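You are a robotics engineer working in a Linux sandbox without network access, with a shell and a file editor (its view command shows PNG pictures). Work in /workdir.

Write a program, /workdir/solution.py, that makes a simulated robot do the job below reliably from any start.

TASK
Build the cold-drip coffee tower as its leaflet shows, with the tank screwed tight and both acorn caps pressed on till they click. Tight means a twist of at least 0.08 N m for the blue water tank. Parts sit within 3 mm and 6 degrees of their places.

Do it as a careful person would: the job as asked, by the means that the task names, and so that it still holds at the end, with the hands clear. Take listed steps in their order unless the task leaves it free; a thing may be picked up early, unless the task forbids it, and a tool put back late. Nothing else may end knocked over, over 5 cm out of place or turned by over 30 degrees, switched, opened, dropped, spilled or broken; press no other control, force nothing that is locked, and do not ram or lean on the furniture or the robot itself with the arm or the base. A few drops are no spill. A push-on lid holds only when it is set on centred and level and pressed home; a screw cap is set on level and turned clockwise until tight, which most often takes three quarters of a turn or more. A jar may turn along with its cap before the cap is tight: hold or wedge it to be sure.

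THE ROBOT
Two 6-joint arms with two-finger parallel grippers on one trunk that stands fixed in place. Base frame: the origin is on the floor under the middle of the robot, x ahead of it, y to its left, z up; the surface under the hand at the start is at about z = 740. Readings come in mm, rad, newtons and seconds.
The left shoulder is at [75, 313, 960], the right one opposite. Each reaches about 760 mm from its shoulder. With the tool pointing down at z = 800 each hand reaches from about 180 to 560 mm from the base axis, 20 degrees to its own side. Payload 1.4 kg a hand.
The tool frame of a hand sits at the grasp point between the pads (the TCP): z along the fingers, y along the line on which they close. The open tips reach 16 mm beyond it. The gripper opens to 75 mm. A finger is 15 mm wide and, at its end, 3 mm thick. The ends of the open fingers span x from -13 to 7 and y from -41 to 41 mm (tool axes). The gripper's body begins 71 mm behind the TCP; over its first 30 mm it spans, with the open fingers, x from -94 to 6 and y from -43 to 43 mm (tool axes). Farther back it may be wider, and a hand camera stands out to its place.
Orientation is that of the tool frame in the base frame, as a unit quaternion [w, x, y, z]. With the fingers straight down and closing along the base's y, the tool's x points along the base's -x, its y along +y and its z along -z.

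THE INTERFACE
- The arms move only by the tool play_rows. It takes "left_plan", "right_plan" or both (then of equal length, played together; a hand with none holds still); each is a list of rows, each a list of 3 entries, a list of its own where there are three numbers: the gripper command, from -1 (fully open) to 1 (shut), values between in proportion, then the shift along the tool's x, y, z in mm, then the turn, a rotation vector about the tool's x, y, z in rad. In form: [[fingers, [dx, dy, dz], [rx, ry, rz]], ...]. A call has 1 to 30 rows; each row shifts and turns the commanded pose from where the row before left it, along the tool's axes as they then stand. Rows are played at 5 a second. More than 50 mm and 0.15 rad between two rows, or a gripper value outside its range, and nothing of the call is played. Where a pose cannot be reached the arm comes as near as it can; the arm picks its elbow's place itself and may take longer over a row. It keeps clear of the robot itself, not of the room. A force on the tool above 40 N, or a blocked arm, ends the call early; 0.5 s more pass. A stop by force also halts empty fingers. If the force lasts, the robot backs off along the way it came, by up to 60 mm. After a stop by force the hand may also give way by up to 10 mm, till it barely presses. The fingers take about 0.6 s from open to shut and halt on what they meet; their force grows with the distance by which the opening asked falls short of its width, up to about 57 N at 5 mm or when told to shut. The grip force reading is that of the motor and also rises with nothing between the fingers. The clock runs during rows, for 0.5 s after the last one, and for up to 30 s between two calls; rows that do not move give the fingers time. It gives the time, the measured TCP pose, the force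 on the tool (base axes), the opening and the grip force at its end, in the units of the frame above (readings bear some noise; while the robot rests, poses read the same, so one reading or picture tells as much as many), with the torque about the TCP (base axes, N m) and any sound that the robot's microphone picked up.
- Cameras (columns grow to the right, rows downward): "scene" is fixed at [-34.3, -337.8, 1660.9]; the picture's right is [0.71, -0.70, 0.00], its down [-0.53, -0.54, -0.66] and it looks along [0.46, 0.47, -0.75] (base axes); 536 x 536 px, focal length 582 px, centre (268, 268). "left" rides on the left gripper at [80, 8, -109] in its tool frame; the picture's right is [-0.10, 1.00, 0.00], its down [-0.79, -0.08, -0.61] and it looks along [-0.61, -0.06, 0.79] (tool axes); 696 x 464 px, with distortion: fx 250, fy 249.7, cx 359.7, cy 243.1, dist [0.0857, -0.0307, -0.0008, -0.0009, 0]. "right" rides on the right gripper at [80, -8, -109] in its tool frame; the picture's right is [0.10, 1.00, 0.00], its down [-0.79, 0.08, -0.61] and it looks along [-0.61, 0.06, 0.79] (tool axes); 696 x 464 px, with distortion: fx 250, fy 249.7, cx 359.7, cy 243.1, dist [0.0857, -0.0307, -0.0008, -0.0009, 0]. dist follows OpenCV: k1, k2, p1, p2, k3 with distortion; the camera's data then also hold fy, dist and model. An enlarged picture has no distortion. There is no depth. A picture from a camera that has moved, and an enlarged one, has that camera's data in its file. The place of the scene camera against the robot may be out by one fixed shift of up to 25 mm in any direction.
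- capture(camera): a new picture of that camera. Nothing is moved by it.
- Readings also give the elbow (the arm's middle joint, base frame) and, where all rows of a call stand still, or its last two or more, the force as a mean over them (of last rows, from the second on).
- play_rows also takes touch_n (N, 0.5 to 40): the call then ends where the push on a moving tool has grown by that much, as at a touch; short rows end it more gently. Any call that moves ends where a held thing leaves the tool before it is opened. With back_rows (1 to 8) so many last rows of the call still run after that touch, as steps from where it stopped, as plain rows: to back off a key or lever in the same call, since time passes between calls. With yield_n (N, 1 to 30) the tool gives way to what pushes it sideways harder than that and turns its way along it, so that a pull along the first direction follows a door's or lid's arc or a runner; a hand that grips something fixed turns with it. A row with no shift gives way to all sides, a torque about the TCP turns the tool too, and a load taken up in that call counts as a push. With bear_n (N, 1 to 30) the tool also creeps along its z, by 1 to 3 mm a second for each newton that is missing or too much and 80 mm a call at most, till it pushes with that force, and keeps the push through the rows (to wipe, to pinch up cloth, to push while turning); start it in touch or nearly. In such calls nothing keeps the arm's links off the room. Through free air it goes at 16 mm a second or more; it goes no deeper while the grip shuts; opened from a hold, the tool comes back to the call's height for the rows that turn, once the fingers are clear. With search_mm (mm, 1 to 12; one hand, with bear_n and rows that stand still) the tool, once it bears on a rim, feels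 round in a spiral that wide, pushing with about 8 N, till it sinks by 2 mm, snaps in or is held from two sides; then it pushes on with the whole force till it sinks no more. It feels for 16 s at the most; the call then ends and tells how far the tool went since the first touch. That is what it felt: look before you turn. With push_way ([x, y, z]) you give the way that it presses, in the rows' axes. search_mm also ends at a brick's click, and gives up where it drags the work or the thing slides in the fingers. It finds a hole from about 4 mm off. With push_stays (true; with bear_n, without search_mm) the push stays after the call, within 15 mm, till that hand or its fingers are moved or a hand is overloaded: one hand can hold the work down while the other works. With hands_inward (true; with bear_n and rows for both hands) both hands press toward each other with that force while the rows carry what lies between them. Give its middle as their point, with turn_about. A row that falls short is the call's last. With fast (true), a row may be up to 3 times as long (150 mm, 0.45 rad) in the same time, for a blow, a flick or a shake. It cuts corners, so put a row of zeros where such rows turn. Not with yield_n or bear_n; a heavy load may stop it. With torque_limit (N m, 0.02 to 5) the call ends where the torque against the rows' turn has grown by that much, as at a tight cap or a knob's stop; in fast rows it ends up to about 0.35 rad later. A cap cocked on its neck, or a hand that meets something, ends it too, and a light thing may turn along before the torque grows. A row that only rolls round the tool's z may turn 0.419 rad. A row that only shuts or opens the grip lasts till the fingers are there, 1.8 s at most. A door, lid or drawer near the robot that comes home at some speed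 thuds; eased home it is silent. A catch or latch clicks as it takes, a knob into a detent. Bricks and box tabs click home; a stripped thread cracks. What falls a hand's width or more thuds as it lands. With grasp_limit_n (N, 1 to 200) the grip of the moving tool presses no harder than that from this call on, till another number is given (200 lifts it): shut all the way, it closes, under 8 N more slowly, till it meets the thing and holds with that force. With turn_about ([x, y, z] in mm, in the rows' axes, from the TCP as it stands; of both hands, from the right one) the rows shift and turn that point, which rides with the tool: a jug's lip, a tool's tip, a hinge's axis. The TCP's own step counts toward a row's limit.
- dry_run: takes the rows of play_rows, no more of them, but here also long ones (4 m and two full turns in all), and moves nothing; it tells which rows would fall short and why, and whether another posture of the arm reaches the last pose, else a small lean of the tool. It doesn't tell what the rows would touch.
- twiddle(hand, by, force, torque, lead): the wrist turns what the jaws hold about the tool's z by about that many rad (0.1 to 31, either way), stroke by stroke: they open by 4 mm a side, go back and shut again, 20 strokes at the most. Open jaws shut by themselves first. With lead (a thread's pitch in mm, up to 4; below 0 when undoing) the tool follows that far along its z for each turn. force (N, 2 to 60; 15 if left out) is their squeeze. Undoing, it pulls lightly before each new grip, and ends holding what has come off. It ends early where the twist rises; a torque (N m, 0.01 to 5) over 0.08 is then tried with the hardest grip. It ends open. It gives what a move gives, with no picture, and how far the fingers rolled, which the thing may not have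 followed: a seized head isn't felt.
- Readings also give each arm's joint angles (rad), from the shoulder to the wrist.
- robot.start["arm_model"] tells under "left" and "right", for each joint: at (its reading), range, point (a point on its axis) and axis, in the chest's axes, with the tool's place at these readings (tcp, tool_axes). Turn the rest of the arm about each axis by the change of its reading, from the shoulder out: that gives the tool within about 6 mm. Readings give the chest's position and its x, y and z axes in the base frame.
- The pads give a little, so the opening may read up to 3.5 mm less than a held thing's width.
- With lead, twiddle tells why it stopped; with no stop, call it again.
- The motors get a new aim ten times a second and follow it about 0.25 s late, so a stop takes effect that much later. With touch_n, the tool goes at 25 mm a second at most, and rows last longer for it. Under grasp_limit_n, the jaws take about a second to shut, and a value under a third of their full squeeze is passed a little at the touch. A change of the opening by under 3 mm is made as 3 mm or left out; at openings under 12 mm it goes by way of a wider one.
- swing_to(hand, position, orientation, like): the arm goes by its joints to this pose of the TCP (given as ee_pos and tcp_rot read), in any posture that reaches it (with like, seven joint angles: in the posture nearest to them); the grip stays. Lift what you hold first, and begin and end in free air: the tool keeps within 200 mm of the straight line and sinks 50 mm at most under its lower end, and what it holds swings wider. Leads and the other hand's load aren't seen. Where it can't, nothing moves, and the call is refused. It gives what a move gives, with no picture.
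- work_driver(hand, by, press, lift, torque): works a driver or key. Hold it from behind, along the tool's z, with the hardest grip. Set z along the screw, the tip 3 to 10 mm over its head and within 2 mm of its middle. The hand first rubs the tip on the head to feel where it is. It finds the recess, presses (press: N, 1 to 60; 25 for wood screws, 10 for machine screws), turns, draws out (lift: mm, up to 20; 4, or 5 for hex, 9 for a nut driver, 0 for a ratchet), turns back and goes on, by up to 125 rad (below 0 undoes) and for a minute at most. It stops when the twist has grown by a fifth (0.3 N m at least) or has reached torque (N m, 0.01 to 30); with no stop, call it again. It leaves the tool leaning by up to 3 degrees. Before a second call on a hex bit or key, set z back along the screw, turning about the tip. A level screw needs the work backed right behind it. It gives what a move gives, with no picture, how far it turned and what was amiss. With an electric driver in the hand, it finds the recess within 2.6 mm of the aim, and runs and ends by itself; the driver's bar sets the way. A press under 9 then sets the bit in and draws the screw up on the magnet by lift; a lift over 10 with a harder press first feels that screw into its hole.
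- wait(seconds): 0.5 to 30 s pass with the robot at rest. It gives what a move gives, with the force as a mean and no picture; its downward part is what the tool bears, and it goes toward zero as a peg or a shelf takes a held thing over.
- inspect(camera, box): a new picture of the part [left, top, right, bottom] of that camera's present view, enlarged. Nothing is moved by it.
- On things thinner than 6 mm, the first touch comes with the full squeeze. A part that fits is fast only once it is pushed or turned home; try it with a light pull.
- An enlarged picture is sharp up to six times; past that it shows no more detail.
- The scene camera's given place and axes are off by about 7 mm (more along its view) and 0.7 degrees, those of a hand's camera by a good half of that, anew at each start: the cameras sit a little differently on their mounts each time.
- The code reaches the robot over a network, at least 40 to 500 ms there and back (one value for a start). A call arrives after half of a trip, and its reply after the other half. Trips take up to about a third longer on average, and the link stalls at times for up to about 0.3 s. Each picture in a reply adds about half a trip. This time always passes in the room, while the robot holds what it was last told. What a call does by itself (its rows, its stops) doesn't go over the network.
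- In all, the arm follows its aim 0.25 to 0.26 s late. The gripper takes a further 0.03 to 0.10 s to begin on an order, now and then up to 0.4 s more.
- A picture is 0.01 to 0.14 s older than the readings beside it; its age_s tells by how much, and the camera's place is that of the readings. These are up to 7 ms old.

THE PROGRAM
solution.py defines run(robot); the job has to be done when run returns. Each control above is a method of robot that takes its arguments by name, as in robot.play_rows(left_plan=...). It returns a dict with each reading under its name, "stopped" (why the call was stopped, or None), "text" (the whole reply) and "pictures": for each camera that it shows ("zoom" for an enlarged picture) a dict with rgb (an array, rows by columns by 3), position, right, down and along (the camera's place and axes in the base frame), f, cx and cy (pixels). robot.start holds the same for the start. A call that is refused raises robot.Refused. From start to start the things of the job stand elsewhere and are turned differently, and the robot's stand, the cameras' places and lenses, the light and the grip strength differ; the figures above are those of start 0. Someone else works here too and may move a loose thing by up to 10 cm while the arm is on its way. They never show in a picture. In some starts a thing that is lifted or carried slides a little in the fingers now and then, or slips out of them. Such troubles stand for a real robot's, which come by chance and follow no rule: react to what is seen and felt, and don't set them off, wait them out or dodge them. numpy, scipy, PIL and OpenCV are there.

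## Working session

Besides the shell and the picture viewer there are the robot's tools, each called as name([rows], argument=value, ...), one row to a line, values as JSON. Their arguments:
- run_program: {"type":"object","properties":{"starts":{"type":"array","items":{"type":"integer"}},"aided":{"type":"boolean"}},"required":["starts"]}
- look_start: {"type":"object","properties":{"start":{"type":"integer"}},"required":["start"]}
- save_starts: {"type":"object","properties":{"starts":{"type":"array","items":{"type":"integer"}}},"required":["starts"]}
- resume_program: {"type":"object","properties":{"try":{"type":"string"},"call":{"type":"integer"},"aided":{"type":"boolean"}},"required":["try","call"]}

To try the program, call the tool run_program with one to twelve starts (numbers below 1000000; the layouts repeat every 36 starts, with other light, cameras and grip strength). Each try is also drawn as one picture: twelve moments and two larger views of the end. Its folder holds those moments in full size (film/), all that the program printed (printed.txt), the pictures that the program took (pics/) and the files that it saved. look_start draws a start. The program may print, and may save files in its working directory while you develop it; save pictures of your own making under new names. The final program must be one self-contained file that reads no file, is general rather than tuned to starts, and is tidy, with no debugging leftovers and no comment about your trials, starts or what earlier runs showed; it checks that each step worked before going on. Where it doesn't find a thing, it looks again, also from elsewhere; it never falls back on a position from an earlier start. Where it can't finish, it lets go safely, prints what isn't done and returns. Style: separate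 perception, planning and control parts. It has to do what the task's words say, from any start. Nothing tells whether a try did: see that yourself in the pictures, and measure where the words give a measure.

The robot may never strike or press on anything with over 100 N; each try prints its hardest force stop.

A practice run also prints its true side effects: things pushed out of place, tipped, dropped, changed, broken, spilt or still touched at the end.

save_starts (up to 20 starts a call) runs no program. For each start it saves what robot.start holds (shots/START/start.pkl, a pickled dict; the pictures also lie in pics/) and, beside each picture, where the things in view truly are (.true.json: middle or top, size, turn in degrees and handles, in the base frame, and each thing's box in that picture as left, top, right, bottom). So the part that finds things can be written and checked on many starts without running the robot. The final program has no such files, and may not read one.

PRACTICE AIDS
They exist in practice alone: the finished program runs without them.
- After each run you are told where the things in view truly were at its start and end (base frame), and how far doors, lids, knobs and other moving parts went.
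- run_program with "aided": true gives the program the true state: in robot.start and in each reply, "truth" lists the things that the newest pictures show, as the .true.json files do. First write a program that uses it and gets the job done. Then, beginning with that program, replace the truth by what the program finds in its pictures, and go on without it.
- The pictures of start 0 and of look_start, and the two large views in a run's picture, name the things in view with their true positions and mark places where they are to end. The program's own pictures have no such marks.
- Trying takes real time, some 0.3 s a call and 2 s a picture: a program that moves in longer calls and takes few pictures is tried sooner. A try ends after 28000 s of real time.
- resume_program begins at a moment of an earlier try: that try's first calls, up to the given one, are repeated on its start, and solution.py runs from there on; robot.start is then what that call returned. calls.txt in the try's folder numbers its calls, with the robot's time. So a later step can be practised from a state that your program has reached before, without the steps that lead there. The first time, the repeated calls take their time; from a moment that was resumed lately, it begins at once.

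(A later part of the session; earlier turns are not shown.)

```bash
cd /workdir && cat src/70_job.py
```

```text
# ======================================================================================
# The job
# ======================================================================================

# Tool poses (x, y, z, then tilt, heading and roll in degrees) from which the cameras cover the table.
SURVEY = {
    "left": [(300, 330, 980, 10, 60, 10), (380, 270, 940, 0, 20, 0), (330, 190, 1030, 25, 15, -25),
             (370, 70, 950, 5, -35, 0), (480, 140, 960, 15, 25, 20), (430, 200, 1060, 35, -50, -30),
             (480, 330, 950, 15, -40, -20), (470, 460, 960, 20, 50, -10), (330, 380, 1040, 15, -15, 15),
             (360, 500, 950, 5, 5, 0)],
    "right": [(340, -260, 950, 5, 15, 0), (480, -230, 960, 20, 10, -15), (400, -200, 1060, 35, 65, 30),
              (500, -150, 960, 25, 60, 20), (360, -10, 1000, 15, 50, 15), (450, 20, 970, 25, 10, 0),
              (470, -60, 960, 20, -10, -20), (380, -110, 940, 0, -15, 0), (300, -120, 970, 10, -25, -15),
              (330, -260, 1040, 20, 5, 15)],
}
WHOLE_VIEW, NEAR_VIEW = [0, 0, 696, 464], [165, 0, 555, 260]
PUSH_STEP, HARDEST_PUSH = 3, 30
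FIRM_TWIST = 0.14  # N m over the free run; the task asks for 0.08, the rest covers the reading's doubt
MOST_STROKES, MOST_TRIES = 30, 5


def survey_poses(hand):
    return [tool_pose(row[:3], *np.multiply(row[3:], DEG)) for row in SURVEY[hand]]


class Builder:
    def __init__(self, robot):
        self.hands = {name: Hand(name, robot.start) for name in HANDS}
        self.sounds = set()
        self.arms = {name: Arm(robot, hand, list(self.hands.values()), self.sounds) for name, hand in self.hands.items()}
        self.scene = Scene(self.hands)
        self.eyes = Eyes(robot, self.scene)
        self.to_do, self.doubted = list(STEPS), set()
        self.taken_at = {}  # for each thing, its pose when it was picked up
        self.left_by = {}  # for each step, the hand that put its part in, and the tool's pose about the part's foot

    def other(self, arm):
        return self.arms[OTHER[arm.hand.name]]

    def rest_joints(self, arm):
        return arm.hand.joints_for(tool_pose((290, 420 * SIDE[arm.hand.name], 1020), 15 * DEG, 0))[0]

    def travel(self, arm, joints):
        """Takes an arm to a posture through free air."""
        arm.regain_step()
        route = Planner(self.scene, arm.hand).path(joints)
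        if route is None:
            raise Setback(f"no free way for the {arm.hand.name} arm")
        arm.follow(route, Arm.BRISK)
        arm.hand.deviation = np.zeros(6)

    def go(self, arm, joints):
        """Takes an arm to a posture once the other one is out of its way."""
        self.rest(self.other(arm))
        self.travel(arm, joints)

    def rest(self, arm):
        if travel(arm.hand.joints - self.rest_joints(arm)) > 40:
            self.travel(arm, self.rest_joints(arm))

    def survey(self):
        """Calibrates both arms and finds the kit."""
        wide, near = [], []
        self.arms["right"].follow([self.rest_joints(self.arms["right"])], Arm.BRISK)
        for name, arm in self.arms.items():
            for tool in survey_poses(name):
                arm.follow([solve_joints(name, tool)[0]], Arm.BRISK)
                posture = copy.copy(arm.hand)
                wide.append(self.eyes.view(posture, WHOLE_VIEW))
                near.append(self.eyes.view(posture, NEAR_VIEW))
            locate_camera(arm.hand, wide[-len(SURVEY[name]):])
        share, spots = Calibration(list(self.hands.values()), wide).solve()
        self.scene.add_leaflet(spots)
        self.scene.take_stock(near)
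        self.persist(self.scene.add_holders)

    def sweep(self, shift):
        """Views of the table from those poses of the survey, shifted, that the arms can take."""
        views = []
        for name, arm in self.arms.items():
            for tool in survey_poses(name) if not self.scene.held_by(arm.hand) else []:
                joints, room = arm.hand.joints_for(shifted(tool, shift))
                if room > Planner.LEAST_ROOM and Planner(self.scene, arm.hand, [self.other(arm).hand]).is_roomy(joints):
                    arm.jaws = -1.0
                    self.go(arm, joints)
                    views.append(self.eyes.view(copy.copy(arm.hand), NEAR_VIEW))
                    self.scene.place_camera(views[-1])
        return views

    def seek(self):
        """Looks from new places till nothing of the kit is missing."""
        for shift in ((-15, 25, -10), (20, -30, -25)):
            if self.scene.missing():
                self.scene.take_stock(self.sweep(shift))
        if self.scene.missing():
            raise Setback(f"not found: {', '.join(self.scene.missing())}")
        if BASE not in self.scene.tower:
            self.scene.found_tower()

    def hold(self, arm, thing, doubt):
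        """Notes that a thing rides with a hand, and by how much (mm) it may have slid between the jaws."""
        spread = (doubt, 0.4, doubt, 0.4 * doubt, 2 * doubt, 0.6 * doubt)
        thing.settle(thing.pose, spread, arm.hand, arm.hand.pose @ pose(PINCH))

    def check_standing(self, arm, thing, doubt=2.0):
        self.scene.stand(thing, thing.pose, doubt)
        fit = self.eyes.look([arm.hand], apply(thing.pose, thing.shape.skin), [[thing]])
        if fit.support(thing) < 0.5:
            raise Lost(thing)

    def pick(self, arm, thing, tool):
        part = PARTS[thing.name]
        grip = inverse(thing.pose) @ tool
        arm.jaws = 1 - 2 * open_width(thing) / FULL_OPENING
        self.go(arm, arm.hand.joints_for(backed_off(tool))[0])
        self.check_standing(arm, thing)
        arm.steer(thing.pose @ grip, PINCH, 1.2, 1.0)
        arm.shut(part.squeeze)
        self.check_grip(arm, thing)
        local = inverse(arm.hand.pose) @ thing.pose
        thing.settle(arm.hand.pose @ shifted(local, (0, -apply(local, apply(grip, PINCH))[1], 0)), np.zeros(6))
        self.hold(arm, thing, 2.0)
        self.taken_at[thing] = thing.pose
        arm.slide(shifted(arm.hand.pose, LIFT * UP))
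        self.check_held(arm, thing)

    def check_grip(self, arm, thing):
        if not arm.grips(PARTS[thing.name].width):
            raise Lost(thing)

    def check_held(self, arm, thing):
        self.check_grip(arm, thing)
        self.hold(arm, thing, 2.0)
        fit = self.eyes.look([arm.hand], apply(thing.pose, thing.shape.skin), [[thing]])
        if fit.support(thing) < 0.35:
            raise Setback(f"the {thing.name} isn't seen in the hand")

    def look_at_tower(self, arm, thing, step, doubt=1.0):
        """Measures the tower and the part for a step with both cameras; gives the part's way to its seat."""
        self.scene.straighten()
        if thing.parent is arm.hand:
            self.check_grip(arm, thing)
            self.hold(arm, thing, doubt)
        points = np.vstack([apply(frame, thing.shape.skin) for frame in (thing.pose, self.scene.seat(*step)[0])])
        tower = [part for part in self.scene.tower.values() if part is not thing and part.name not in BURIED]
        fit = self.eyes.look([arm.hand, self.other(arm).hand], points, [tower, [thing]])
        if fit.support(*tower) < 0.3:
            raise Lost(self.scene.tower[BASE])
        if fit.support(thing) < 0.35:
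            raise Lost(thing)
        return self.scene.seat(*step)[0][:3, 3] - thing.position

    def watch(self, arm, thing, step, seated):
        """Brings the other hand's camera to where it sees a part's seat from the side, clear of the seated tool."""
        helper, part, (seat, host) = self.other(arm), PARTS[thing.name], self.scene.seat(*step)
        mouth = apply(seat, circle(min(thing.shape.radius, 25), part.depth + 3, 8)[:, :3])
        screens = arm.hand.solids() + [(body.shape, body.pose) for body in self.scene.things if body not in (thing, host)]
        planner = Planner(self.scene, helper.hand)
        swings = np.arange(-60, 61, 30) * DEG if thing.name == "tank" else [0]
        for tool in [backed_off(seated), *(turned(seated, swing * UP, seat[:3, 3]) for swing in swings)]:
            planner.avoid(arm.hand.at(arm.hand.joints_for(tool)[0]))
        joints = planner.watch_post(mouth, screens, (arm.hand.pose @ arm.hand.mount)[:3, 3])
        if joints is None:
            raise Setback("no place to watch from")
        helper.jaws = -1.0
        self.travel(helper, joints)

    def tool_for(self, arm, thing, step, height):
        """The tool's pose that has a held thing upright at a height over its seat."""
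        seat, period = self.scene.seat(*step)[0], PARTS[thing.name].period
        yaw = yaw_of(upright(thing.pose))
        if period:
            yaw += wrapped(yaw_of(seat) - yaw, period)
        return pose(seat[:3, 3] + height * UP, yaw * UP) @ inverse(thing.pose) @ arm.hand.pose

    def station(self, step):
        part = PARTS[step[0]]
        return Station(self.scene.seat(*step)[0], part.depth + HOVER, part.period, True)

    def put_back(self, arm, thing):
        """Returns a held thing to where it was taken from."""
        tool = self.taken_at[thing] @ inverse(thing.pose) @ arm.hand.pose
        self.go(arm, arm.hand.joints_for(shifted(tool, LIFT * UP))[0])
        arm.lower(tool, apply(inverse(arm.hand.pose), thing.position), self.taken_at[thing][2, 3] + HOVER)
        self.scene.stand(thing, self.taken_at[thing])
        self.let_go(arm, thing)

    def carry(self, arm, thing, station):
        """Brings a held thing over a station."""
        grip = inverse(thing.pose) @ arm.hand.pose
        tool = Planner(self.scene, arm.hand, [thing, self.other(arm).hand]).best_turn(thing, grip, station)[1]
        if tool is None:
            self.put_back(arm, thing)
            raise Setback(f"the {thing.name} can't be put in as it was held")
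        rise = station.frame[2, 3] + station.rise - (tool @ inverse(grip))[2, 3]
        self.go(arm, arm.hand.joints_for(shifted(tool, rise * UP))[0])

    def set_down(self, arm, thing, station):
        """Stands a held thing on the table."""
        self.carry(arm, thing, station)
        self.check_held(arm, thing)
        frame = pose(station.frame[:3, 3], upright(thing.pose)[:3, :3])
        tool = frame @ inverse(thing.pose) @ arm.hand.pose
        arm.steer(shifted(tool, 5 * UP), PINCH, 3, 2)
        arm.slide(shifted(tool, -4 * UP), Arm.CREEP)
        self.scene.stand(thing, frame)
        self.let_go(arm, thing)

    def lower(self, arm, thing, step, height):
        """Lowers a held thing to a height over its seat; gives the way that it is then seen to have left."""
        mouth = self.scene.seat(*step)[0][2, 3] + PARTS[thing.name].entry
        arm.lower(self.tool_for(arm, thing, step, height), apply(inverse(arm.hand.pose), thing.position), mouth)
        return self.look_at_tower(arm, thing, step)

    def insert(self, arm, thing, step):
        """Lowers a held thing into its seat, checking on it just over the mouth, just inside it and at the end."""
        part = PARTS[thing.name]
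        self.look_at_tower(arm, thing, step, 2.0)
        arm.slide(self.tool_for(arm, thing, step, part.depth + 13))
        for _ in range(6):
            end = drop_height(thing.name, inverse(thing.pose) @ arm.hand.pose) + part.proud + 0.7
            way = self.lower(arm, thing, step, part.entry + 7)
            if -way[2] > part.entry + 4 and norm(way[:2]) > 1:
                self.lower(arm, thing, step, part.entry + 3)
            way = self.lower(arm, thing, step, max(part.entry - 5, end))
            if end + 1 < -way[2] < part.entry - 2:
                way = self.lower(arm, thing, step, end)
            if -way[2] < end + 1.6 and norm(way[:2]) < 8:
                return
            arm.slide(shifted(arm.hand.pose, max(part.entry + 9 + way[2], 0) * UP))
            self.look_at_tower(arm, thing, step, 2.0)
        raise Setback(f"the {thing.name} doesn't go in")

    def press_home(self, arm, cap):
        """Pushes a held cap down, ever harder, till it clicks."""
        tool, foot = arm.hand.pose, apply(inverse(arm.hand.pose), cap.position)
        for _ in range(HARDEST_PUSH // PUSH_STEP):
            if not self.sounds & CLICKS:
                arm.bear(PUSH_STEP, foot, tool)
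        arm.ease()

    def stroke(self, arm, tool, foot, span, near_seat, idle_twists):
        """Turns the held tank clockwise about its foot, noting the twists of its free run; tells whether it got firm."""
        idle = np.median(idle_twists[-20:] or [0.1])
        count = int(span / ((5 if near_seat else 15) * DEG)) + 1
        twists, firm = [idle], False
        arm.bear(PUSH_STEP * (1 + near_seat), foot, tool)
        while len(twists) <= count and not firm:
            tool = arm.turn(-span / count, foot, tool)
            twists.append(arm.twist())
            firm = min(twists[-2:]) > idle + FIRM_TWIST or twists[-1] > idle + 2 * FIRM_TWIST
        arm.ease()
        idle_twists += [] if firm else twists[1:]
        return firm

    def screw_tight(self, arm, tank, step):
        """Turns the tank on, stroke by stroke, till it is seen down on its seat and holds against the twist."""
        planner = Planner(self.scene, arm.hand, [tank])
        first, last = planner.swing(tank, 1), planner.swing(tank, -1)
        grip = self.left_by[step][1]
        angle, height, idle_twists = 0.0, tank.position[2] - self.scene.seat(*step)[0][2, 3], []
        for _ in range(MOST_STROKES):
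            tool = pose(tank.position, angle * UP) @ grip
            firm = self.stroke(arm, tool, inverse(grip)[:3, 3], angle - last, height < 1.0, idle_twists)
            arm.open(FULL_OPENING)
            height = -self.look_at_tower(arm, tank, step)[2]
            if firm and height < 0.6:
                return
            arm.trace([pose(tank.position, swing * UP) @ grip for swing in np.linspace(last, first, 20)], Arm.BRISK)
            angle = first
            arm.steer(pose(tank.position, angle * UP) @ grip, PINCH, 1.2, 2.0)
            arm.shut(PARTS[tank.name].squeeze)
            self.check_grip(arm, tank)
        raise Setback("the tank doesn't get tight")

    def let_go(self, arm, thing):
        if arm.jaws > 0.99:
            arm.ease()
            arm.shut(3)
            arm.open(open_width(thing))
        arm.rise()
        arm.slide(backed_off(arm.hand.pose))

    def fasten(self, arm, thing, step):
        """Fastens a part that is held in its seat, if it needs that, and lets go of it."""
        if thing.name == "acorn cap":
            self.press_home(arm, thing)
        if thing.name == "tank":
            self.screw_tight(arm, thing, step)
        self.let_go(arm, thing)

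    def check_seated(self, arm, thing, step):
        """Checks that a part sits in its seat; one that stands too high counts as loose again."""
        height = -self.look_at_tower(arm, thing, step)[2]
        if height > PARTS[thing.name].proud + 2:
            self.scene.stand(self.scene.tower.pop(step), thing.pose)
            raise Setback(f"the {thing.name} isn't down in its seat")
        if thing.name == "acorn cap" and height > 0.5 and not self.sounds & CLICKS:
            raise Setback("the acorn cap hasn't clicked")

    def draw(self, arm, shelf, pull):
        """Draws a shelf along its tray by its middle hole."""
        tool = Planner(self.scene, arm.hand, [shelf]).hook(shelf, pull)
        if tool is None:
            raise Setback(f"the {shelf.name} is out of reach")
        grip = inverse(shelf.pose) @ tool
        arm.jaws = -1.0
        self.go(arm, arm.hand.joints_for(shifted(tool, 35 * UP))[0])
        self.check_standing(arm, shelf)
        arm.shut(10)
        arm.steer(shifted(shelf.pose @ grip, 14 * UP), PINCH, 1.5, 3)
        arm.steer(shelf.pose @ grip, PINCH, 3, 1.5, tries=4)
        arm.slide(shifted(shelf.pose @ grip, pull))
        self.scene.stand(shelf, shifted(shelf.pose, pull))
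        arm.slide(shifted(arm.hand.pose, 45 * UP))
        arm.open(FULL_OPENING)
        self.check_standing(arm, shelf, 6)

    def relay(self, thing, step):
        """Brings a thing to where the left hand can take it."""
        name, end = step
        if name == "square-hole shelf" and thing.position[2] > TABLE_Z + 6:
            near_end = min(apply(self.scene.tray, [(0, 63, 12), (0, -63, 12)]), key=lambda end: end[0])
            if norm(near_end - thing.position) > 30:
                return self.draw(self.arms["left"], thing, (near_end - thing.position) * LEVEL)
        if name.endswith("post"):
            if end < 0:
                raise Setback(f"the {name} is out of reach")
            self.build((name, -end))
            post = self.scene.tower.pop((name, -end))
            return self.scene.stand(post, post.pose)
        for arm in reversed(self.arms.values()):
            planner = Planner(self.scene, arm.hand, [thing, self.other(arm).hand])
            for station in planner.free_spots(thing)[:40] if planner.best_grip(thing) is not None else []:
                tool = planner.best_grip(thing, station)
                if tool is not None:
                    self.pick(arm, thing, tool)
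                    return self.set_down(arm, thing, station)
        raise Setback(f"the {name} is out of reach")

    def fetch(self, step):
        """Takes the part for a step into a hand that can put it in, unless one has it already."""
        for arm in self.arms.values():
            for thing in self.scene.held_by(arm.hand):
                return arm, thing
        for _ in range(3):
            things = sorted(self.scene.loose(step[0]), key=lambda thing: norm(thing.position - SHOULDER["left"]))
            for arm, thing in itertools.product(self.arms.values(), things):
                tool = Planner(self.scene, arm.hand, [thing, self.other(arm).hand]).best_grip(thing, self.station(step))
                if tool is not None:
                    self.pick(arm, thing, tool)
                    return arm, thing
            self.relay(things[0], step)
        raise Setback(f"the {step[0]} is out of reach")

    def put_in(self, step):
        """Brings the part for a step into its seat, and keeps hold of it."""
        arm, thing = self.fetch(step)
        self.carry(arm, thing, self.station(step))
        self.watch(arm, thing, step, self.tool_for(arm, thing, step, 0))
        self.insert(arm, thing, step)
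        self.left_by[step] = arm.hand.name, shifted(self.tool_for(arm, thing, step, 0), -self.scene.seat(*step)[0][:3, 3])
        self.scene.tower[step] = thing
        self.scene.straighten()
        self.fasten(arm, thing, step)

    def come_back(self, step):
        """Looks afresh at a part that is in the tower already, and takes hold of it if it has to be fastened."""
        name, grip = self.left_by[step]
        arm, thing = self.arms[name], self.scene.tower[step]
        arm.jaws = 1 - 2 * open_width(thing) / FULL_OPENING
        self.go(arm, arm.hand.joints_for(backed_off(shifted(grip, thing.position)))[0])
        self.watch(arm, thing, step, shifted(grip, thing.position))
        self.look_at_tower(arm, thing, step)
        if PARTS[thing.name].proud:
            arm.steer(shifted(grip, thing.position), PINCH, 1.2, 1.0)
            arm.shut(PARTS[thing.name].squeeze)
            self.check_grip(arm, thing)
            self.fasten(arm, thing, step)

    def build(self, step):
        self.sounds -= CLICKS
        if step in self.scene.tower:
            self.come_back(step)
        else:
            self.put_in(step)
        self.check_seated(self.arms[self.left_by[step][0]], self.scene.tower[step], step)

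    def get_clear(self, arm):
        """Draws a hand back into free air: upward with what it still holds, else open and backward."""
        arm.call("wait", seconds=1)
        for thing in self.scene.held_by(arm.hand):
            if not arm.grips(PARTS[thing.name].width):
                self.scene.forget(thing)
        away = shifted(arm.hand.pose, LIFT * UP)
        if not self.scene.held_by(arm.hand):
            arm.open(min(arm.hand.opening + 2 * JAW_GAP * (arm.jaws > 0.99), FULL_OPENING))
            away = backed_off(arm.hand.pose)
        if not Planner(self.scene, arm.hand).is_roomy(arm.hand.joints):
            tools = [blend(arm.hand.pose, away, share) for share in (1, 0.7, 0.4)]
            arm.slide(next((tool for tool in tools if arm.hand.joints_for(tool)[1] > 0.02), arm.hand.pose))

    def recover(self, setback):
        """Gives up what isn't where it was taken to be, a part of the tower at the second time; gets the hands clear."""
        if isinstance(setback, Lost) and not isinstance(setback.thing.parent, Hand):
            if setback.thing in self.doubted or setback.thing not in self.scene.tower.values():
                self.scene.forget(setback.thing)
            self.doubted.add(setback.thing)
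        for arm in self.arms.values():
            self.get_clear(arm)

    def persist(self, action):
        """Does something once the whole kit is found, and tries again after setbacks."""
        trouble, self.doubted = None, set()
        for _ in range(MOST_TRIES):
            try:
                if trouble:
                    print(f"Trying again: {trouble}.")
                    self.recover(trouble)
                self.seek()
                return action()
            except Setback as setback:
                trouble = setback
        raise trouble

    def assemble(self):
        """Takes the leaflet's steps in turn; if a cap is heard to come off, the caps are pressed home again."""
        for _ in range(2 * len(STEPS)):
            if not self.to_do:
                return
            self.persist(lambda: self.build(self.to_do[0]))
            self.to_do[:1] = [step for step in self.scene.tower if step[0] == "acorn cap" and POP in self.sounds]
            self.sounds.clear()

    def withdraw(self):
        """Empties both hands and parks them."""
        for arm in self.arms.values():
            self.get_clear(arm)
            for thing in self.scene.held_by(arm.hand):
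                self.put_back(arm, thing)
        for arm in reversed(self.arms.values()):
            self.rest(arm)


def run(robot):
    builder = Builder(robot)
    for stages in ((builder.survey, builder.assemble), (builder.withdraw,)):
        try:
            for stage in stages:
                stage()
        except Exception as trouble:
            print(f"Stopped: {trouble}.")
    print(f"Not done: {', '.join(name for name, _ in builder.to_do)}." if builder.to_do else "The tower is built.")
```

```bash
cd /workdir && cat src/44_scene.py src/43_finder.py
```

```text
class Setback(Exception):
    """A step didn't come out as planned."""


class Lost(Setback):
    """A thing isn't where it was taken to be."""

    def __init__(self, thing):
        super().__init__(f"the {thing.name} isn't where it should be")
        self.thing = thing


class Scene:
    """What is known of the table: the things of the kit, the tower so far and the fixed surroundings."""
    # For each thing that can be found by itself: its foot's height over the table, and the support that proves it.
    FINDABLE = {"base": (0, 0.5), "round-hole shelf": (12, 0.55), "square-hole shelf": (12, 0.6), "rack": (0, 0.55),
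                "block": (0, 0.45), "cork pad": (12, 0.33), "carafe": (0, 0.35), "funnel": (0, 0.45), "collar": (0, 0.45),
                "cup": (0, 0.32), "filter": (0, 0.35), "dish": (0, 0.4), "valve": (9, 0.4), "tank": (30, 0.35),
                "lid": (0, 0.45), "acorn cap": (0, 0.42)}
    WALL_Y = 700.0

    def __init__(self, hands):
        self.hands, self.things, self.tower, self.tray = hands, [], {}, None
        self.fixtures = [(cuboid((200, 1200), (-900, 900), (600, TABLE_Z), 500), np.eye(4)),
                         (cuboid((-500, 1200), (self.WALL_Y, 900), (0, 2000), 500), np.eye(4))]

    def named(self, name):
        return [thing for thing in self.things if thing.name == name]

    def loose(self, name):
        return [thing for thing in self.named(name) if thing not in self.tower.values()]

    def held_by(self, hand):
        return [thing for thing in self.things if thing.parent is hand]

    def screens(self):
        """All that a camera can't see through."""
        solids = [(thing.shape, thing.pose) for thing in self.things if not thing.shape.clear]
        return solids + [solid for hand in self.hands.values() for solid in hand.solids()]

    def stand(self, thing, frame, doubt=2.0):
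        """Notes that a thing stands upright at a pose, with a doubt (mm, degrees) as to where on the table."""
        thing.settle(upright(frame), (doubt, doubt, 0.5, 0, 0, doubt * isinstance(thing.shape, Plate)))
        if thing not in self.things:
            self.things.append(thing)

    def forget(self, thing):
        self.things = [other for other in self.things if other is not thing]
        self.tower = {step: part for step, part in self.tower.items() if part is not thing}

    def seat(self, name, end):
        """Where a part belongs, and the part of the tower that takes it."""
        part = PARTS[name]
        hosts = [(host, at) for (kind, at), host in self.tower.items() if kind == part.host and at * end >= 0]
        mouths = [apply(host.pose, (0 if at else end * POST_X, 0, part.seat + part.entry)) for host, at in hosts]
        along = mouths[0] - mouths[1] if len(hosts) == 2 else hosts[0][0].pose[:3, 0]
        return pose(np.mean(mouths, axis=0) - part.entry * UP, np.arctan2(along[1], along[0]) * UP), hosts[0][0]

    def straighten(self):
        """Expects the tower to stand plumb where its base was last seen, with each part within the play of its seat."""
        for step, thing in self.tower.items():
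            if thing.name == "base":
                self.stand(thing, shifted(thing.pose, (TABLE_Z - thing.position[2]) * UP))
            else:
                (seat, host), part = self.seat(*step), PARTS[thing.name]
                height = np.clip(thing.position[2] - seat[2, 3], 0, part.proud)
                spread = (PLAY, PLAY, 1.0 if part.proud else 0.4, 0.5, 0.5, 0.7 * bool(part.period))
                thing.settle(shifted(seat, height * UP), spread, host)

    def place_camera(self, view):
        """Finds the play of a view's arm from the known things in it."""
        screens = [(thing.shape, thing.pose) for thing in self.things if not thing.shape.clear]
        Fit([view.hand]).add([view], self.things, screens + view.hand.solids(), search=True)

    def examine(self, views, name, frame, doubt):
        """Fits an upright thing near a pose to the views; gives its support and its pose."""
        body = Body(name, SHAPES[name])
        body.settle(frame, (doubt, doubt, 0.5, 0, 0, 2 * isinstance(body.shape, Plate)))
        others = [thing for thing in self.things if thing.name != name or norm(thing.position - body.position) > 10]
        screens = [(thing.shape, thing.pose) for thing in [body, *others] if not thing.shape.clear]
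        fit = Fit([body])
        for view in views:
            fit.add([view], [body], view.hand.solids() + screens)
        fit.refine((4, 3, 2))
        support = fit.support(body)
        body.deviation[2] = 0
        return support, body.pose

    def sightings(self, finder, name):
        """The poses in which the finder's views show a thing of a kind on its holder or on the table, the surest first."""
        holder, proof = self.FINDABLE[name]
        for foot in sorted({holder, 0}, reverse=True):
            frames = finder.propose(SHAPES[name], TABLE_Z + foot, 8 if name == "acorn cap" else 3)
            found = sorted((self.examine(finder.views, name, frame, 3) for frame in frames), key=lambda option: -option[0])
            if found[0][0] > proof:
                return [frame for support, frame in found if support > proof]
        return []

    def posts_in_rack(self, views, name):
        """The poses of the racked posts of a kind; two of a kind share an end, the one that the views bear out."""
        options = [(0, [])]
        for rack, way in itertools.product(self.named("rack"), (1, -1)):
            posts = [(kind, *self.examine(views, kind, rack.pose @ pose((way * along, 0, foot)), 1.5))
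                     for kind, along, foot in RACKED]
            options.append((sum(support for _, support, _ in posts),
                            [frame for kind, support, frame in posts if kind == name and support > 0.4]))
        return max(options, key=lambda option: option[0])[1]

    def missing(self):
        return [name for name in [*self.FINDABLE, *POSTS] if len(self.named(name)) < 1 + (name in PAIRED)]

    def take_stock(self, views):
        """Looks in the views for all that is missing of the kit."""
        finder = Finder(views, (250, -340), (850, 730))
        for name in self.missing():
            for frame in self.posts_in_rack(views, name) if name in POSTS else self.sightings(finder, name):
                if name in self.missing() and all(norm(frame[:3, 3] - thing.position) > 10 for thing in self.things):
                    self.stand(Body(name, SHAPES[name]), frame)

    def add_holders(self):
        """Adds what the cork and the shelves lie on, and turns the valve's hidden square as its block is turned."""
        cork, lower, upper, valve, block = (self.named(name)[0] for name in (
            "cork pad", "round-hole shelf", "square-hole shelf", "valve", "block"))
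        self.tray = pose([*(lower.position + upper.position)[:2] / 2, TABLE_Z], lower.pose[:3, :3])
        self.fixtures += [(piece, self.tray) for piece in TRAY] + [(CORK_STAND, pose([*cork.position[:2], TABLE_Z]))]
        self.stand(valve, pose(valve.position, block.pose[:3, :3]))

    def found_tower(self):
        """Makes the base the tower's first part, with its end 1 to the left."""
        base = self.named("base")[0]
        self.stand(base, pose(base.position, yaw_of(base.pose) % np.pi * UP))
        self.tower = {BASE: base, **self.tower}
        self.straighten()

    def add_leaflet(self, spots):
        """Adds the leaflet as a slab: the leaning plane that holds the most spots of texture behind the kit."""
        spots = spots[np.all((spots > (600, -60, TABLE_Z + 30)) & (spots < (1050, self.WALL_Y - 40, 1050)), axis=1)]
        triples = spots[np.random.default_rng(0).integers(len(spots), size=(500, 3))]
        normals = unit(np.cross(triples[:, 1] - triples[:, 0], triples[:, 2] - triples[:, 0]))
        on_plane = np.abs(np.einsum("nmi,ni->nm", spots - triples[:, :1], normals)) < 5
        spots = spots[on_plane[np.argmax(on_plane.sum(axis=1) * (np.abs(normals[:, 0]) > 0.6))]]
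        normal = np.linalg.svd(spots - spots.mean(axis=0), full_matrices=False)[2][2]
        normal *= np.sign(normal[0])
        level = unit(np.cross(UP, normal))
        frame = pose(spots.mean(axis=0), np.c_[normal, level, np.cross(normal, level)])
        low, high = np.percentile(apply(inverse(frame), spots), (0.5, 99.5), axis=0)
        self.fixtures.append((cuboid((0, 60), (low[1] - 40, high[1] + 40), (-300, high[2] + 60), 500), frame))


class Eyes:
    """Takes pictures with the hand cameras and brings the scene into line with them."""

    def __init__(self, robot, scene):
        self.robot, self.scene = robot, scene

    def view(self, hand, box):
        return View(self.robot.inspect(camera=hand.name, box=box)["pictures"]["zoom"], hand)

    def close_up(self, hand, points):
        """An enlarged view that takes in the points."""
        lens = self.robot.start["pictures"][hand.name]
        size = np.array(lens["rgb"].shape[1::-1])
        local = apply(inverse(hand.pose @ hand.mount), points)
        pixels = local[:, :2] / np.maximum(local[:, 2:], 20) * lens["f"] + (lens["cx"], lens["cy"])
        margin = 22 * lens["f"] / np.median(norm(local))
        half = size / 2 * np.clip(np.max((np.ptp(pixels, axis=0) + 2 * margin) / size), 1 / 5.5, 1)
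        centre = np.clip((pixels.min(axis=0) + pixels.max(axis=0)) / 2, half, size - half)
        return self.view(hand, np.rint([*(centre - half), *(centre + half)]).astype(int).tolist())

    def look(self, hands, points, groups):
        """Fits groups of bodies to close-ups of the points, beginning with the camera that gives the better fit."""
        views = [self.close_up(hand, points) for hand in hands]
        fit = Fit(list(dict.fromkeys([*hands, *(link for group in groups for body in group for link in body.lineage())])))
        before, results = fit.state(), []
        for order in itertools.permutations(views[::-1]):
            fit.restore(before)
            fit.seek(order, groups, self.scene.screens)
            supports = [fit.support(*group, view=view) for group in groups for view in views]
            results.append((sum(supports), fit.state()))
            if min(supports) > 0.7:
                break
        fit.restore(max(results, key=lambda result: result[0])[1])
        return fit


class Finder:
    """Proposes places for upright shapes from maps of the edges that many views agree on at each height."""
    CELL, LEVEL = 1.25, 3.0

    def __init__(self, views, low, high):
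        self.views, self.low = views, np.array(low, float)
        self.size = tuple(int(span / self.CELL) for span in np.subtract(high, low))
        self.masks = [view.free_of_gripper() for view in views]
        self.maps = {}

    def edge_map(self, level):
        if level not in self.maps:
            total, weight = 0.0, 0.3
            for view, mask in zip(self.views, self.masks):
                camera = inverse(view.camera)
                lens = np.array([[view.focal, 0, view.centre[0]], [0, view.focal, view.centre[1]], [0, 0, 1]])
                warp = lens @ np.c_[camera[:3, :2] * self.CELL, apply(camera, [*self.low, level * self.LEVEL])]
                image, seen = (cv2.warpPerspective(source, warp, self.size, flags=cv2.INTER_LINEAR | cv2.WARP_INVERSE_MAP)
                               for source in (view.image, mask))
                eye = view.camera[:3, 3] - [*self.low, level * self.LEVEL]
                x, y = (((np.arange(self.size[k]) * self.CELL - eye[k]) / eye[2]).astype(np.float32) for k in (0, 1))
                share = cv2.erode(seen, np.ones((7, 7), np.uint8)) / (1 + (x ** 2 + y[:, None] ** 2) ** 2)
                total = total + edge_field(image, 2 * Outline.FAINTEST) * share[..., None]
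                weight = weight + share
            self.maps[level] = (total / weight[..., None]).astype(np.float16)
        return self.maps[level].astype(np.float32)

    def merits(self, rows):
        """For each cell, how well the edge rows (point and tangent about the origin) lie on the maps there."""
        half = int(np.abs(rows[:, :2]).max() / self.CELL) + 2
        levels, total = np.rint(rows[:, 2] / self.LEVEL), 0.0
        for level in np.unique(levels):
            some = rows[levels == level]
            stamp = np.zeros((2 * half + 1, 2 * half + 1, 2), np.float32)
            cells = np.rint(some[:, :2] / self.CELL).astype(int) + half
            np.add.at(stamp, (cells[:, 1], cells[:, 0]), -doubled(some[:, 3:5]))
            total = total + cv2.matchTemplate(cv2.copyMakeBorder(self.edge_map(level), *[half] * 4, 0), stamp, cv2.TM_CCORR)
        return total / len(rows)

    def propose(self, shape, foot, count):
        """The likeliest poses of a shape whose foot is at a given height."""
        rows = shape.top_edges(self.CELL)
        best, yaws = np.full(self.size[::-1], -1.0), np.zeros(self.size[::-1])
        for yaw in np.arange(0, np.pi, 3.5 / shape.radius) if isinstance(shape, Plate) else [0.0]:
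            frame = pose(foot * UP, yaw * UP)
            merits = self.merits(np.c_[apply(frame, rows[:, :3]), rows[:, 3:] @ frame[:3, :3].T])
            yaws[merits > best] = yaw
            best = np.maximum(best, merits)
        frames = []
        for _ in range(count):
            cell = cv2.minMaxLoc(best)[3]
            frames.append(pose([*(self.low + np.multiply(cell, self.CELL)), foot], yaws[cell[::-1]] * UP))
            cv2.circle(best, cell, 5, -1, -1)
        return frames
```

```bash
cd /workdir && cat src/60_control.py src/30_kit.py
```

```text
# ======================================================================================
# Control: the joints are springs with friction, so the command has to lead the wanted pose
# ======================================================================================

CLICKS, POP = {"snap", "click"}, "pop"  # what is heard when a cap goes home, and when it comes off


class Arm:
    """Moves one hand by rows, and keeps track of the joint angles that it is commanded to."""
    STIFFNESS = np.array([80.0, 80.0, 80.0, 10.0, 10.0, 10.0]) * 1000
    FRICTION_LAG = np.array([4.0, 12.0, 7.0, 7.0, 4.0, 4.0]) / 1000
    BRISK, GENTLE, CREEP = 36.0, 12.0, 4.0  # mm a row
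    GAIN = 0.45  # the share of a miss that one call corrects
    STRIDE = 2.5  # a step down
    STALL, STALL_IN_AIR = 11.0, 25.0  # how far the command may go down while the tool stands still
    TURN_WEIGHT = 2.5  # what a turn of the tool counts against a turn of a joint
    MM_PER_RAD = 300.0
    MOST_ROWS = 30

    def __init__(self, robot, hand, hands, sounds):
        self.robot, self.hand, self.hands, self.sounds = robot, hand, hands, sounds
        self.command, self.jaws, self.in_step, self.trim = hand.joints, -1.0, True, np.zeros(6)

    def call(self, control, **arguments):
        try:
            reply = getattr(self.robot, control)(**arguments)
        except self.robot.Refused as refusal:
            raise Setback(f"the {self.hand.name} arm refused a move: {refusal}") from refusal
        for hand in self.hands:
            hand.read(reply)
        self.sounds.update(sound for sound in (*CLICKS, POP) if sound in str(reply.get("heard")))
        return reply

    def steps(self, route):
        """The tool's steps, in its own axes, between sets of joint angles."""
        tools = [forward(self.hand.name, joints) for joints in route]
        return [inverse(first) @ last for first, last in zip(tools, tools[1:])]

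    def play(self, commands, **options):
        """Plays a row for each set of joint angles; a call that ends early leaves the command where the arm is."""
        name, commands = self.hand.name, np.clip(commands, JOINT_LOW + 0.005, JOINT_HIGH - 0.005)
        for start in range(0, len(commands), self.MOST_ROWS):
            some = commands[start:start + self.MOST_ROWS]
            rows = [[self.jaws, step[:3, 3].tolist(), rotvec(step).tolist()] for step in self.steps([self.command, *some])]
            reply = self.call("play_rows", **{f"{name}_plan": rows}, **options)
            self.command = some[-1]
            if reply["stopped"] or "out of reach" in reply["text"]:
                self.command, self.in_step = self.hand.joints, False
                raise Setback(f"the {name} arm stopped: {reply['stopped'] or 'out of reach'}")

    def follow(self, route, pace):
        """Goes through sets of joint angles, easing in and out."""
        route = np.vstack([np.linspace(first, last, 8) for first, last in zip([self.command, *route], route)])
        lengths = [max(norm(step[:3, 3]), self.MM_PER_RAD * norm(rotvec(step))) for step in self.steps(route)]
        marks = np.r_[0, np.cumsum(np.add(lengths, 1e-6))]
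        count = int(marks[-1] / pace) + 3
        strides = np.minimum(np.minimum(np.arange(count), np.arange(count)[::-1]) + 1, 3)
        reached = np.cumsum(strides) / strides.sum() * marks[-1]
        self.play(np.array([np.interp(reached, marks, angles) for angles in route.T]).T)

    def regain_step(self):
        """Makes the command known again after a call has ended early; the hand has to be in free air."""
        if not self.in_step:
            tool = forward(self.hand.name, self.hand.joints)
            self.command, self.in_step = self.hand.joints, True
            self.call("swing_to", hand=self.hand.name, position=tool[:3, 3].tolist(),
                      orientation=np.roll(Rotation.from_matrix(tool[:3, :3]).as_quat(), 1).tolist(),
                      like=np.insert(self.hand.joints, 2, 0).tolist())

    def trace(self, tools, pace):
        """Goes through poses, leading each joint by its friction and by what it has lately fallen short."""
        route = np.array([self.hand.joints_for(tool)[0] for tool in tools])
        self.follow(route + self.trim + self.FRICTION_LAG * np.tanh(np.gradient(route, axis=0) * len(route) / 0.005), pace)
        self.trim = self.trim + 0.15 * np.clip(route[-1] - self.hand.joints, -0.012, 0.012)

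    def slide(self, tool, pace=GENTLE):
        """Goes in a straight line to a pose."""
        self.trace([blend(self.hand.pose, tool, share) for share in np.linspace(0, 1, 6)], pace)

    def jacobian(self, point):
        """How a point that rides with the tool moves with the joints."""
        twists = self.hand.joint_twists()
        return twists[:3] + np.cross(twists[3:].T, apply(self.hand.pose, point)).T

    def correction(self, shift, point, tool):
        """A small change of the joints that shifts a point on the tool, while the tool turns toward a pose."""
        rows = np.vstack([self.jacobian(point), self.TURN_WEIGHT * self.hand.joint_twists()[3:]])
        wanted = np.r_[shift, self.TURN_WEIGHT * self.GAIN * rotvec(tool @ inverse(self.hand.pose))]
        return np.linalg.solve(rows.T @ rows + np.eye(6), rows.T @ wanted)

    def nudge(self, shift, point, tool):
        self.play([self.command + self.correction(shift, point, tool)])

    def bear(self, push, point, tool):
        """Pushes down harder by some newtons at a point on the tool, and keeps it over where a pose has it."""
        lead = -push * self.jacobian(point)[2] / self.STIFFNESS
        self.follow([self.command + lead + self.correction(self.GAIN * self.miss(tool, point) * LEVEL, point, tool)], self.GENTLE)

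    def turn(self, angle, point, tool):
        """Turns the tool on from a pose about the upright through a point on it, and gives the new pose."""
        goal = turned(tool, angle * UP, apply(tool, point))
        step = self.hand.joints_for(goal)[0] - self.hand.joints_for(tool)[0]
        self.follow([self.command + step + self.correction(self.GAIN * self.miss(tool, point) * LEVEL, point, tool)], self.BRISK)
        return goal

    def miss(self, tool, point):
        """The way from a point on the tool to where a pose has it."""
        return apply(tool, point) - apply(self.hand.pose, point)

    def steer(self, tool, point, across, high, tries=14):
        """Brings a point on the tool to where a pose has it, within tolerances across and in height."""
        self.slide(tool)
        for _ in range(tries):
            miss = self.miss(tool, point)
            if norm(miss[:2]) < across and abs(miss[2]) < high:
                return True
            self.nudge(miss * (0.6, 0.6, 0.9), point, tool)
        return False

    def lower(self, tool, point, mouth):
        """Lowers a point on the tool to where a pose has it, most closely on line at the height of a mouth.

        Where something holds it up, it stops and takes the push off again. Tells whether it got there.
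        """
        lowest, behind = np.inf, 0.0
        for _ in range(50):
            miss, height = self.miss(tool, point), apply(self.hand.pose, point)[2] - mouth
            if miss[2] > -0.5:
                return True
            if height < lowest - 1.2:
                lowest, behind = height, 0.0
            if behind > (self.STALL if height < 2 else self.STALL_IN_AIR):
                break
            stride = self.STRIDE * (norm(miss[:2]) < 0.9 + 0.3 * abs(height))
            self.nudge(self.GAIN * miss * LEVEL - stride * UP, point, tool)
            behind += stride
        self.nudge(behind * UP, point, tool)
        return False

    def ease(self):
        """Takes all push and twist off the tool."""
        self.follow([self.hand.joints], self.GENTLE)

    def rise(self):
        """Lifts the tool a little by the shoulder alone, so that it can't dip on the way."""
        self.play([self.command - [0, 1.8 * self.FRICTION_LAG[1], 0, 0, 0, 0]])

    def twist(self):
        """The clockwise twist (N m) about the upright that the last joint puts out, its own friction included."""
        lead = self.command[5] - self.hand.joints[5]
        return -self.STIFFNESS[5] / 1000 * lead / self.hand.joint_twists()[5, 5]

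    def grips(self, width):
        return -4.5 < self.hand.opening - width < 2.5 and self.hand.squeeze > 4

    def open(self, width):
        self.jaws = 1 - 2 * width / FULL_OPENING
        self.play([self.command], grasp_limit_n=200)

    def shut(self, squeeze):
        self.jaws = 1.0
        self.play([self.command] * 2, grasp_limit_n=squeeze)


# ======================================================================================
# The kit and the hands
# ======================================================================================

POST_X = 64.0
PLAY = 0.6
JAW_GAP = 7.0
DOME_CENTRE = 11.3
DOME = [(8.45 * np.cos(angle), DOME_CENTRE + 8.45 * np.sin(angle)) for angle in np.arange(0, 90, 15) * DEG]
SHAPES = {
    "base": Plate(179, 99.5, 26, 7.7, [(-POST_X, 6.4, 16, False), (POST_X, 6.4, 16, False), (0, 28.3, 16, False)]),
    "round-hole shelf": Plate(159.5, 57.5, 10, 4.5,
                              [(-POST_X, 5.6, 10, False), (POST_X, 5.6, 10, False), (0, 24.5, 10, False)]),
    "square-hole shelf": Plate(159.5, 47.5, 10, 4.5,
                               [(-POST_X, 5.6, 10, False), (POST_X, 5.6, 10, False), (0, 9.5, 10, True)]),
    "rack": Plate(230, 52, 22, 4.4),
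    "block": Plate(160, 55, 40, 4),
    "cork pad": Lathe([(0, 0), (25.9, 0), (27.4, 1.5), (27.4, 7.8), (26.2, 9), (0, 9)], [3]),
    "carafe": Lathe([(0, 0), (24.8, 0), (27.25, 2.6), (27.25, 42), (21, 54), (21, 60), (18.2, 60), (18.2, 54),
                     (24.45, 41.3), (24.45, 4), (0, 4)], [5, 6], clear=True),
    "funnel": Lathe([(4.9, 0), (16, 0), (17.4, 1.4), (17.4, 8), (23, 8), (23, 20), (4.9, 8)], [5, 6]),
    "two-pin post": Lathe([(0, 0), (3.8, 0), (5, 1.2), (5, 14), (9, 14), (9, 98), (5, 98), (5, 120.8), (3.8, 122),
                           (0, 122)], [5, 7]),
    "collar": Lathe([(21.45, 0), (22.7, 0), (23.9, 1.2), (23.9, 7), (28, 7), (28, 15), (22.55, 15), (21.45, 11.5)],
                    [5, 6]),
    "cup": Lathe([(0, 0), (18.8, 0), (20.8, 2), (20.8, 24), (26, 24), (26, 60), (23.1, 60), (23.1, 27), (18, 27),
                  (18, 4), (0, 4)], [5, 6], clear=True),
    "filter": Lathe([(0, 0), (16.3, 0), (17.3, 1), (17.3, 3), (2.5, 3), (2.5, 36), (6, 36), (6, 49), (5, 50), (0, 50)],
                    [3, 7]),
    "dish": Lathe([(5.9, 0), (21.3, 0), (22.5, 1.3), (22.5, 6), (26, 6), (26, 15), (23.35, 15), (22.2, 8.8), (5.9, 7)],
                  [5, 6, 8]),
    "socket post": Lathe([(0, 0), (9, 0), (9, 86), (5, 86), (5, 103.8), (3.8, 105), (0, 105)], [2, 4]),
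    "acorn cap": Lathe([(0, 0), (8.45, 0), *DOME, (0, 19.75)], [2]),
    "valve": Keyed([(0, 0), (1.5, 0), (3.5, 9), (3.5, 31), (14, 31), (14, 46), (9.5, 46), (9.5, 33), (0, 33)],
                   [5, 6], 8.9, 11, 31),
    "tank": Lathe([(0, 0), (9, 0), (9, 10), (28.05, 10), (28.05, 60.7), (25.2, 60.7), (25.2, 14), (0, 14)], [4, 5],
                  clear=True),
    "lid": Lathe([(0, 0), (23.1, 0), (24.6, 1.5), (24.6, 6), (28, 6), (28, 10), (27, 11), (7, 11), (7, 22.5),
                  (5.5, 24), (0, 24)], [5, 8]),
}

RACKED = [("two-pin post", 90, 8), ("two-pin post", 30, 8), ("socket post", -30, 6), ("socket post", -90, 6)]
TRAY = [cuboid((-58, 58), (-80, 80), (0, 4)), cuboid((-47, -37), (-80, 80), (0, 12)), cuboid((37, 47), (-80, 80), (0, 12))]
CORK_STAND = Lathe([(0, 0), (25, 0), (25, 12), (0, 12)])


class Part(NamedTuple):
    host: str  # the part of the tower that takes it
    seat: float  # the height of its foot over its host's foot
    width: float  # what it measures between the jaws
    tips: tuple  # heights over its foot at which the fingertips may end, the best first
    squeeze: float
    period: float = 0.0  # the turn that brings it onto itself; 0 if it is round
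    rim: float = -np.inf  # the height over its seated foot at which the fingertips would meet the tower
    lead: float = 0.0  # how far it goes into its host before the fit gets close
    proud: float = 0.0  # how far it may stand above its seat till it is pressed or screwed home
    gap: float = JAW_GAP  # how far each open jaw stands off it

    @property
    def depth(self):
        """How far above its seat it is clear of its host."""
        return SHAPES[self.host].height - self.seat

    @property
    def entry(self):
        """How far above its seat it has to be centred."""
        return self.depth - self.lead


PARTS = {
    "cork pad": Part("base", 10, 54.8, (4.5,), 20, rim=16),
    "carafe": Part("base", 19, 54.5, (24,), 20),
    "funnel": Part("carafe", 52, 46, (10,), 20),
    "two-pin post": Part("base", 12, 18, (68, 76), 30),
    "round-hole shelf": Part("two-pin post", 98, 57.5, (-2, -5, 2), 35, np.pi),
    "collar": Part("round-hole shelf", 3, 56, (9.5,), 25, rim=7),
    "cup": Part("collar", -9, 52, (40,), 20),
    "filter": Part("cup", 4, 12, (39,), 20, lead=33, gap=4),
    "dish": Part("cup", 54, 52, (8,), 20, rim=6),
    "socket post": Part("two-pin post", 108, 18, (56, 64), 30),
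    "square-hole shelf": Part("socket post", 86, 47.5, (-2, -5, 2), 35, np.pi),
    "acorn cap": Part("socket post", 96, 16.9, (4,), 55, rim=0, proud=1.5),
    "valve": Part("square-hole shelf", -21, 28, (34,), 30, np.pi / 2, rim=31, lead=9),
    "tank": Part("valve", 37.5, 56.1, (38,), 15, proud=4.5),
    "lid": Part("tank", 54.7, 14, (13.5,), 25),
}
POSTS = ("two-pin post", "socket post")
PAIRED = (*POSTS, "acorn cap")
BURIED = ("cork pad", "filter")
# The leaflet's steps: each part, and the end of the tower that it goes to (0 for the middle).
BASE = ("base", 0)
STEPS = [(name, end) for name in PARTS for end in ((1, -1) if name in PAIRED else (0,))]

# A finger in tool axes, with y counted outward from its pad.
FINGER_END = [(7, 0, 16), (7, 3, 16), (-5, 0, 16), (-5, 3, 16), (-19, 0, 0), (-19, 5, 0),
              (7, 0, -11), (7, 7, -11), (-27, 0, -11), (-27, 7, -11)]
FINGER_ROOT = [(7, 0, -11), (7, 7, -11), (-27, 0, -11), (-27, 7, -11), (7, 23.5, -50), (-90, 23.5, -53), (-90, 4, -53),
               (7, 4.5, -66), (7, 23.5, -66), (-93, 4.5, -66), (-93, 23.5, -66)]
FINGERS = {side: [Convex(np.multiply(FINGER_END, [1, side, 1]), 5), Convex(np.multiply(FINGER_ROOT, [1, side, 1]), 11)]
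           for side in (-1, 1)}
PALM = [cuboid((-94, 7), (-45, 45), (-92, -62)), cuboid((-76, -12), (-32, 32), (-200, -92), 20),
        cuboid((-12, 80), (-12, 12), (-135, -117))]
LINKS = [cuboid((-45, 310), (-45, 45), (-45, 45), 45), cuboid((-35, 285), (-35, 35), (-35, 70), 30),
         cuboid((-35, 105), (-36, 36), (-40, 40), 25)]
PINCH = np.array([2.0, 0.0, 14.0])
CAMERA_CASE = cuboid((-21, 21), (-17, 17), (-28, -0.5))
# The edges that the left camera sees on its own open gripper; the right one is its mirror image.
GRIPPER_EDGES = [[(7, 40.7, 13.3), (7, 44.7, -9.6)], [(7, -40.6, 13.3), (7, -44.6, -9.6)],
                 [(7, 46.8, -15.3), (7, 60.1, -47.3)], [(7, -46.7, -15.3), (7, -60.1, -47.3)],
                 [(7, 8, -62.4), (7, 25, -62.4)], [(7, 34, -67.3), (7, 57, -67.3)], [(7, -44, -61), (7, -59, -61)]]
```

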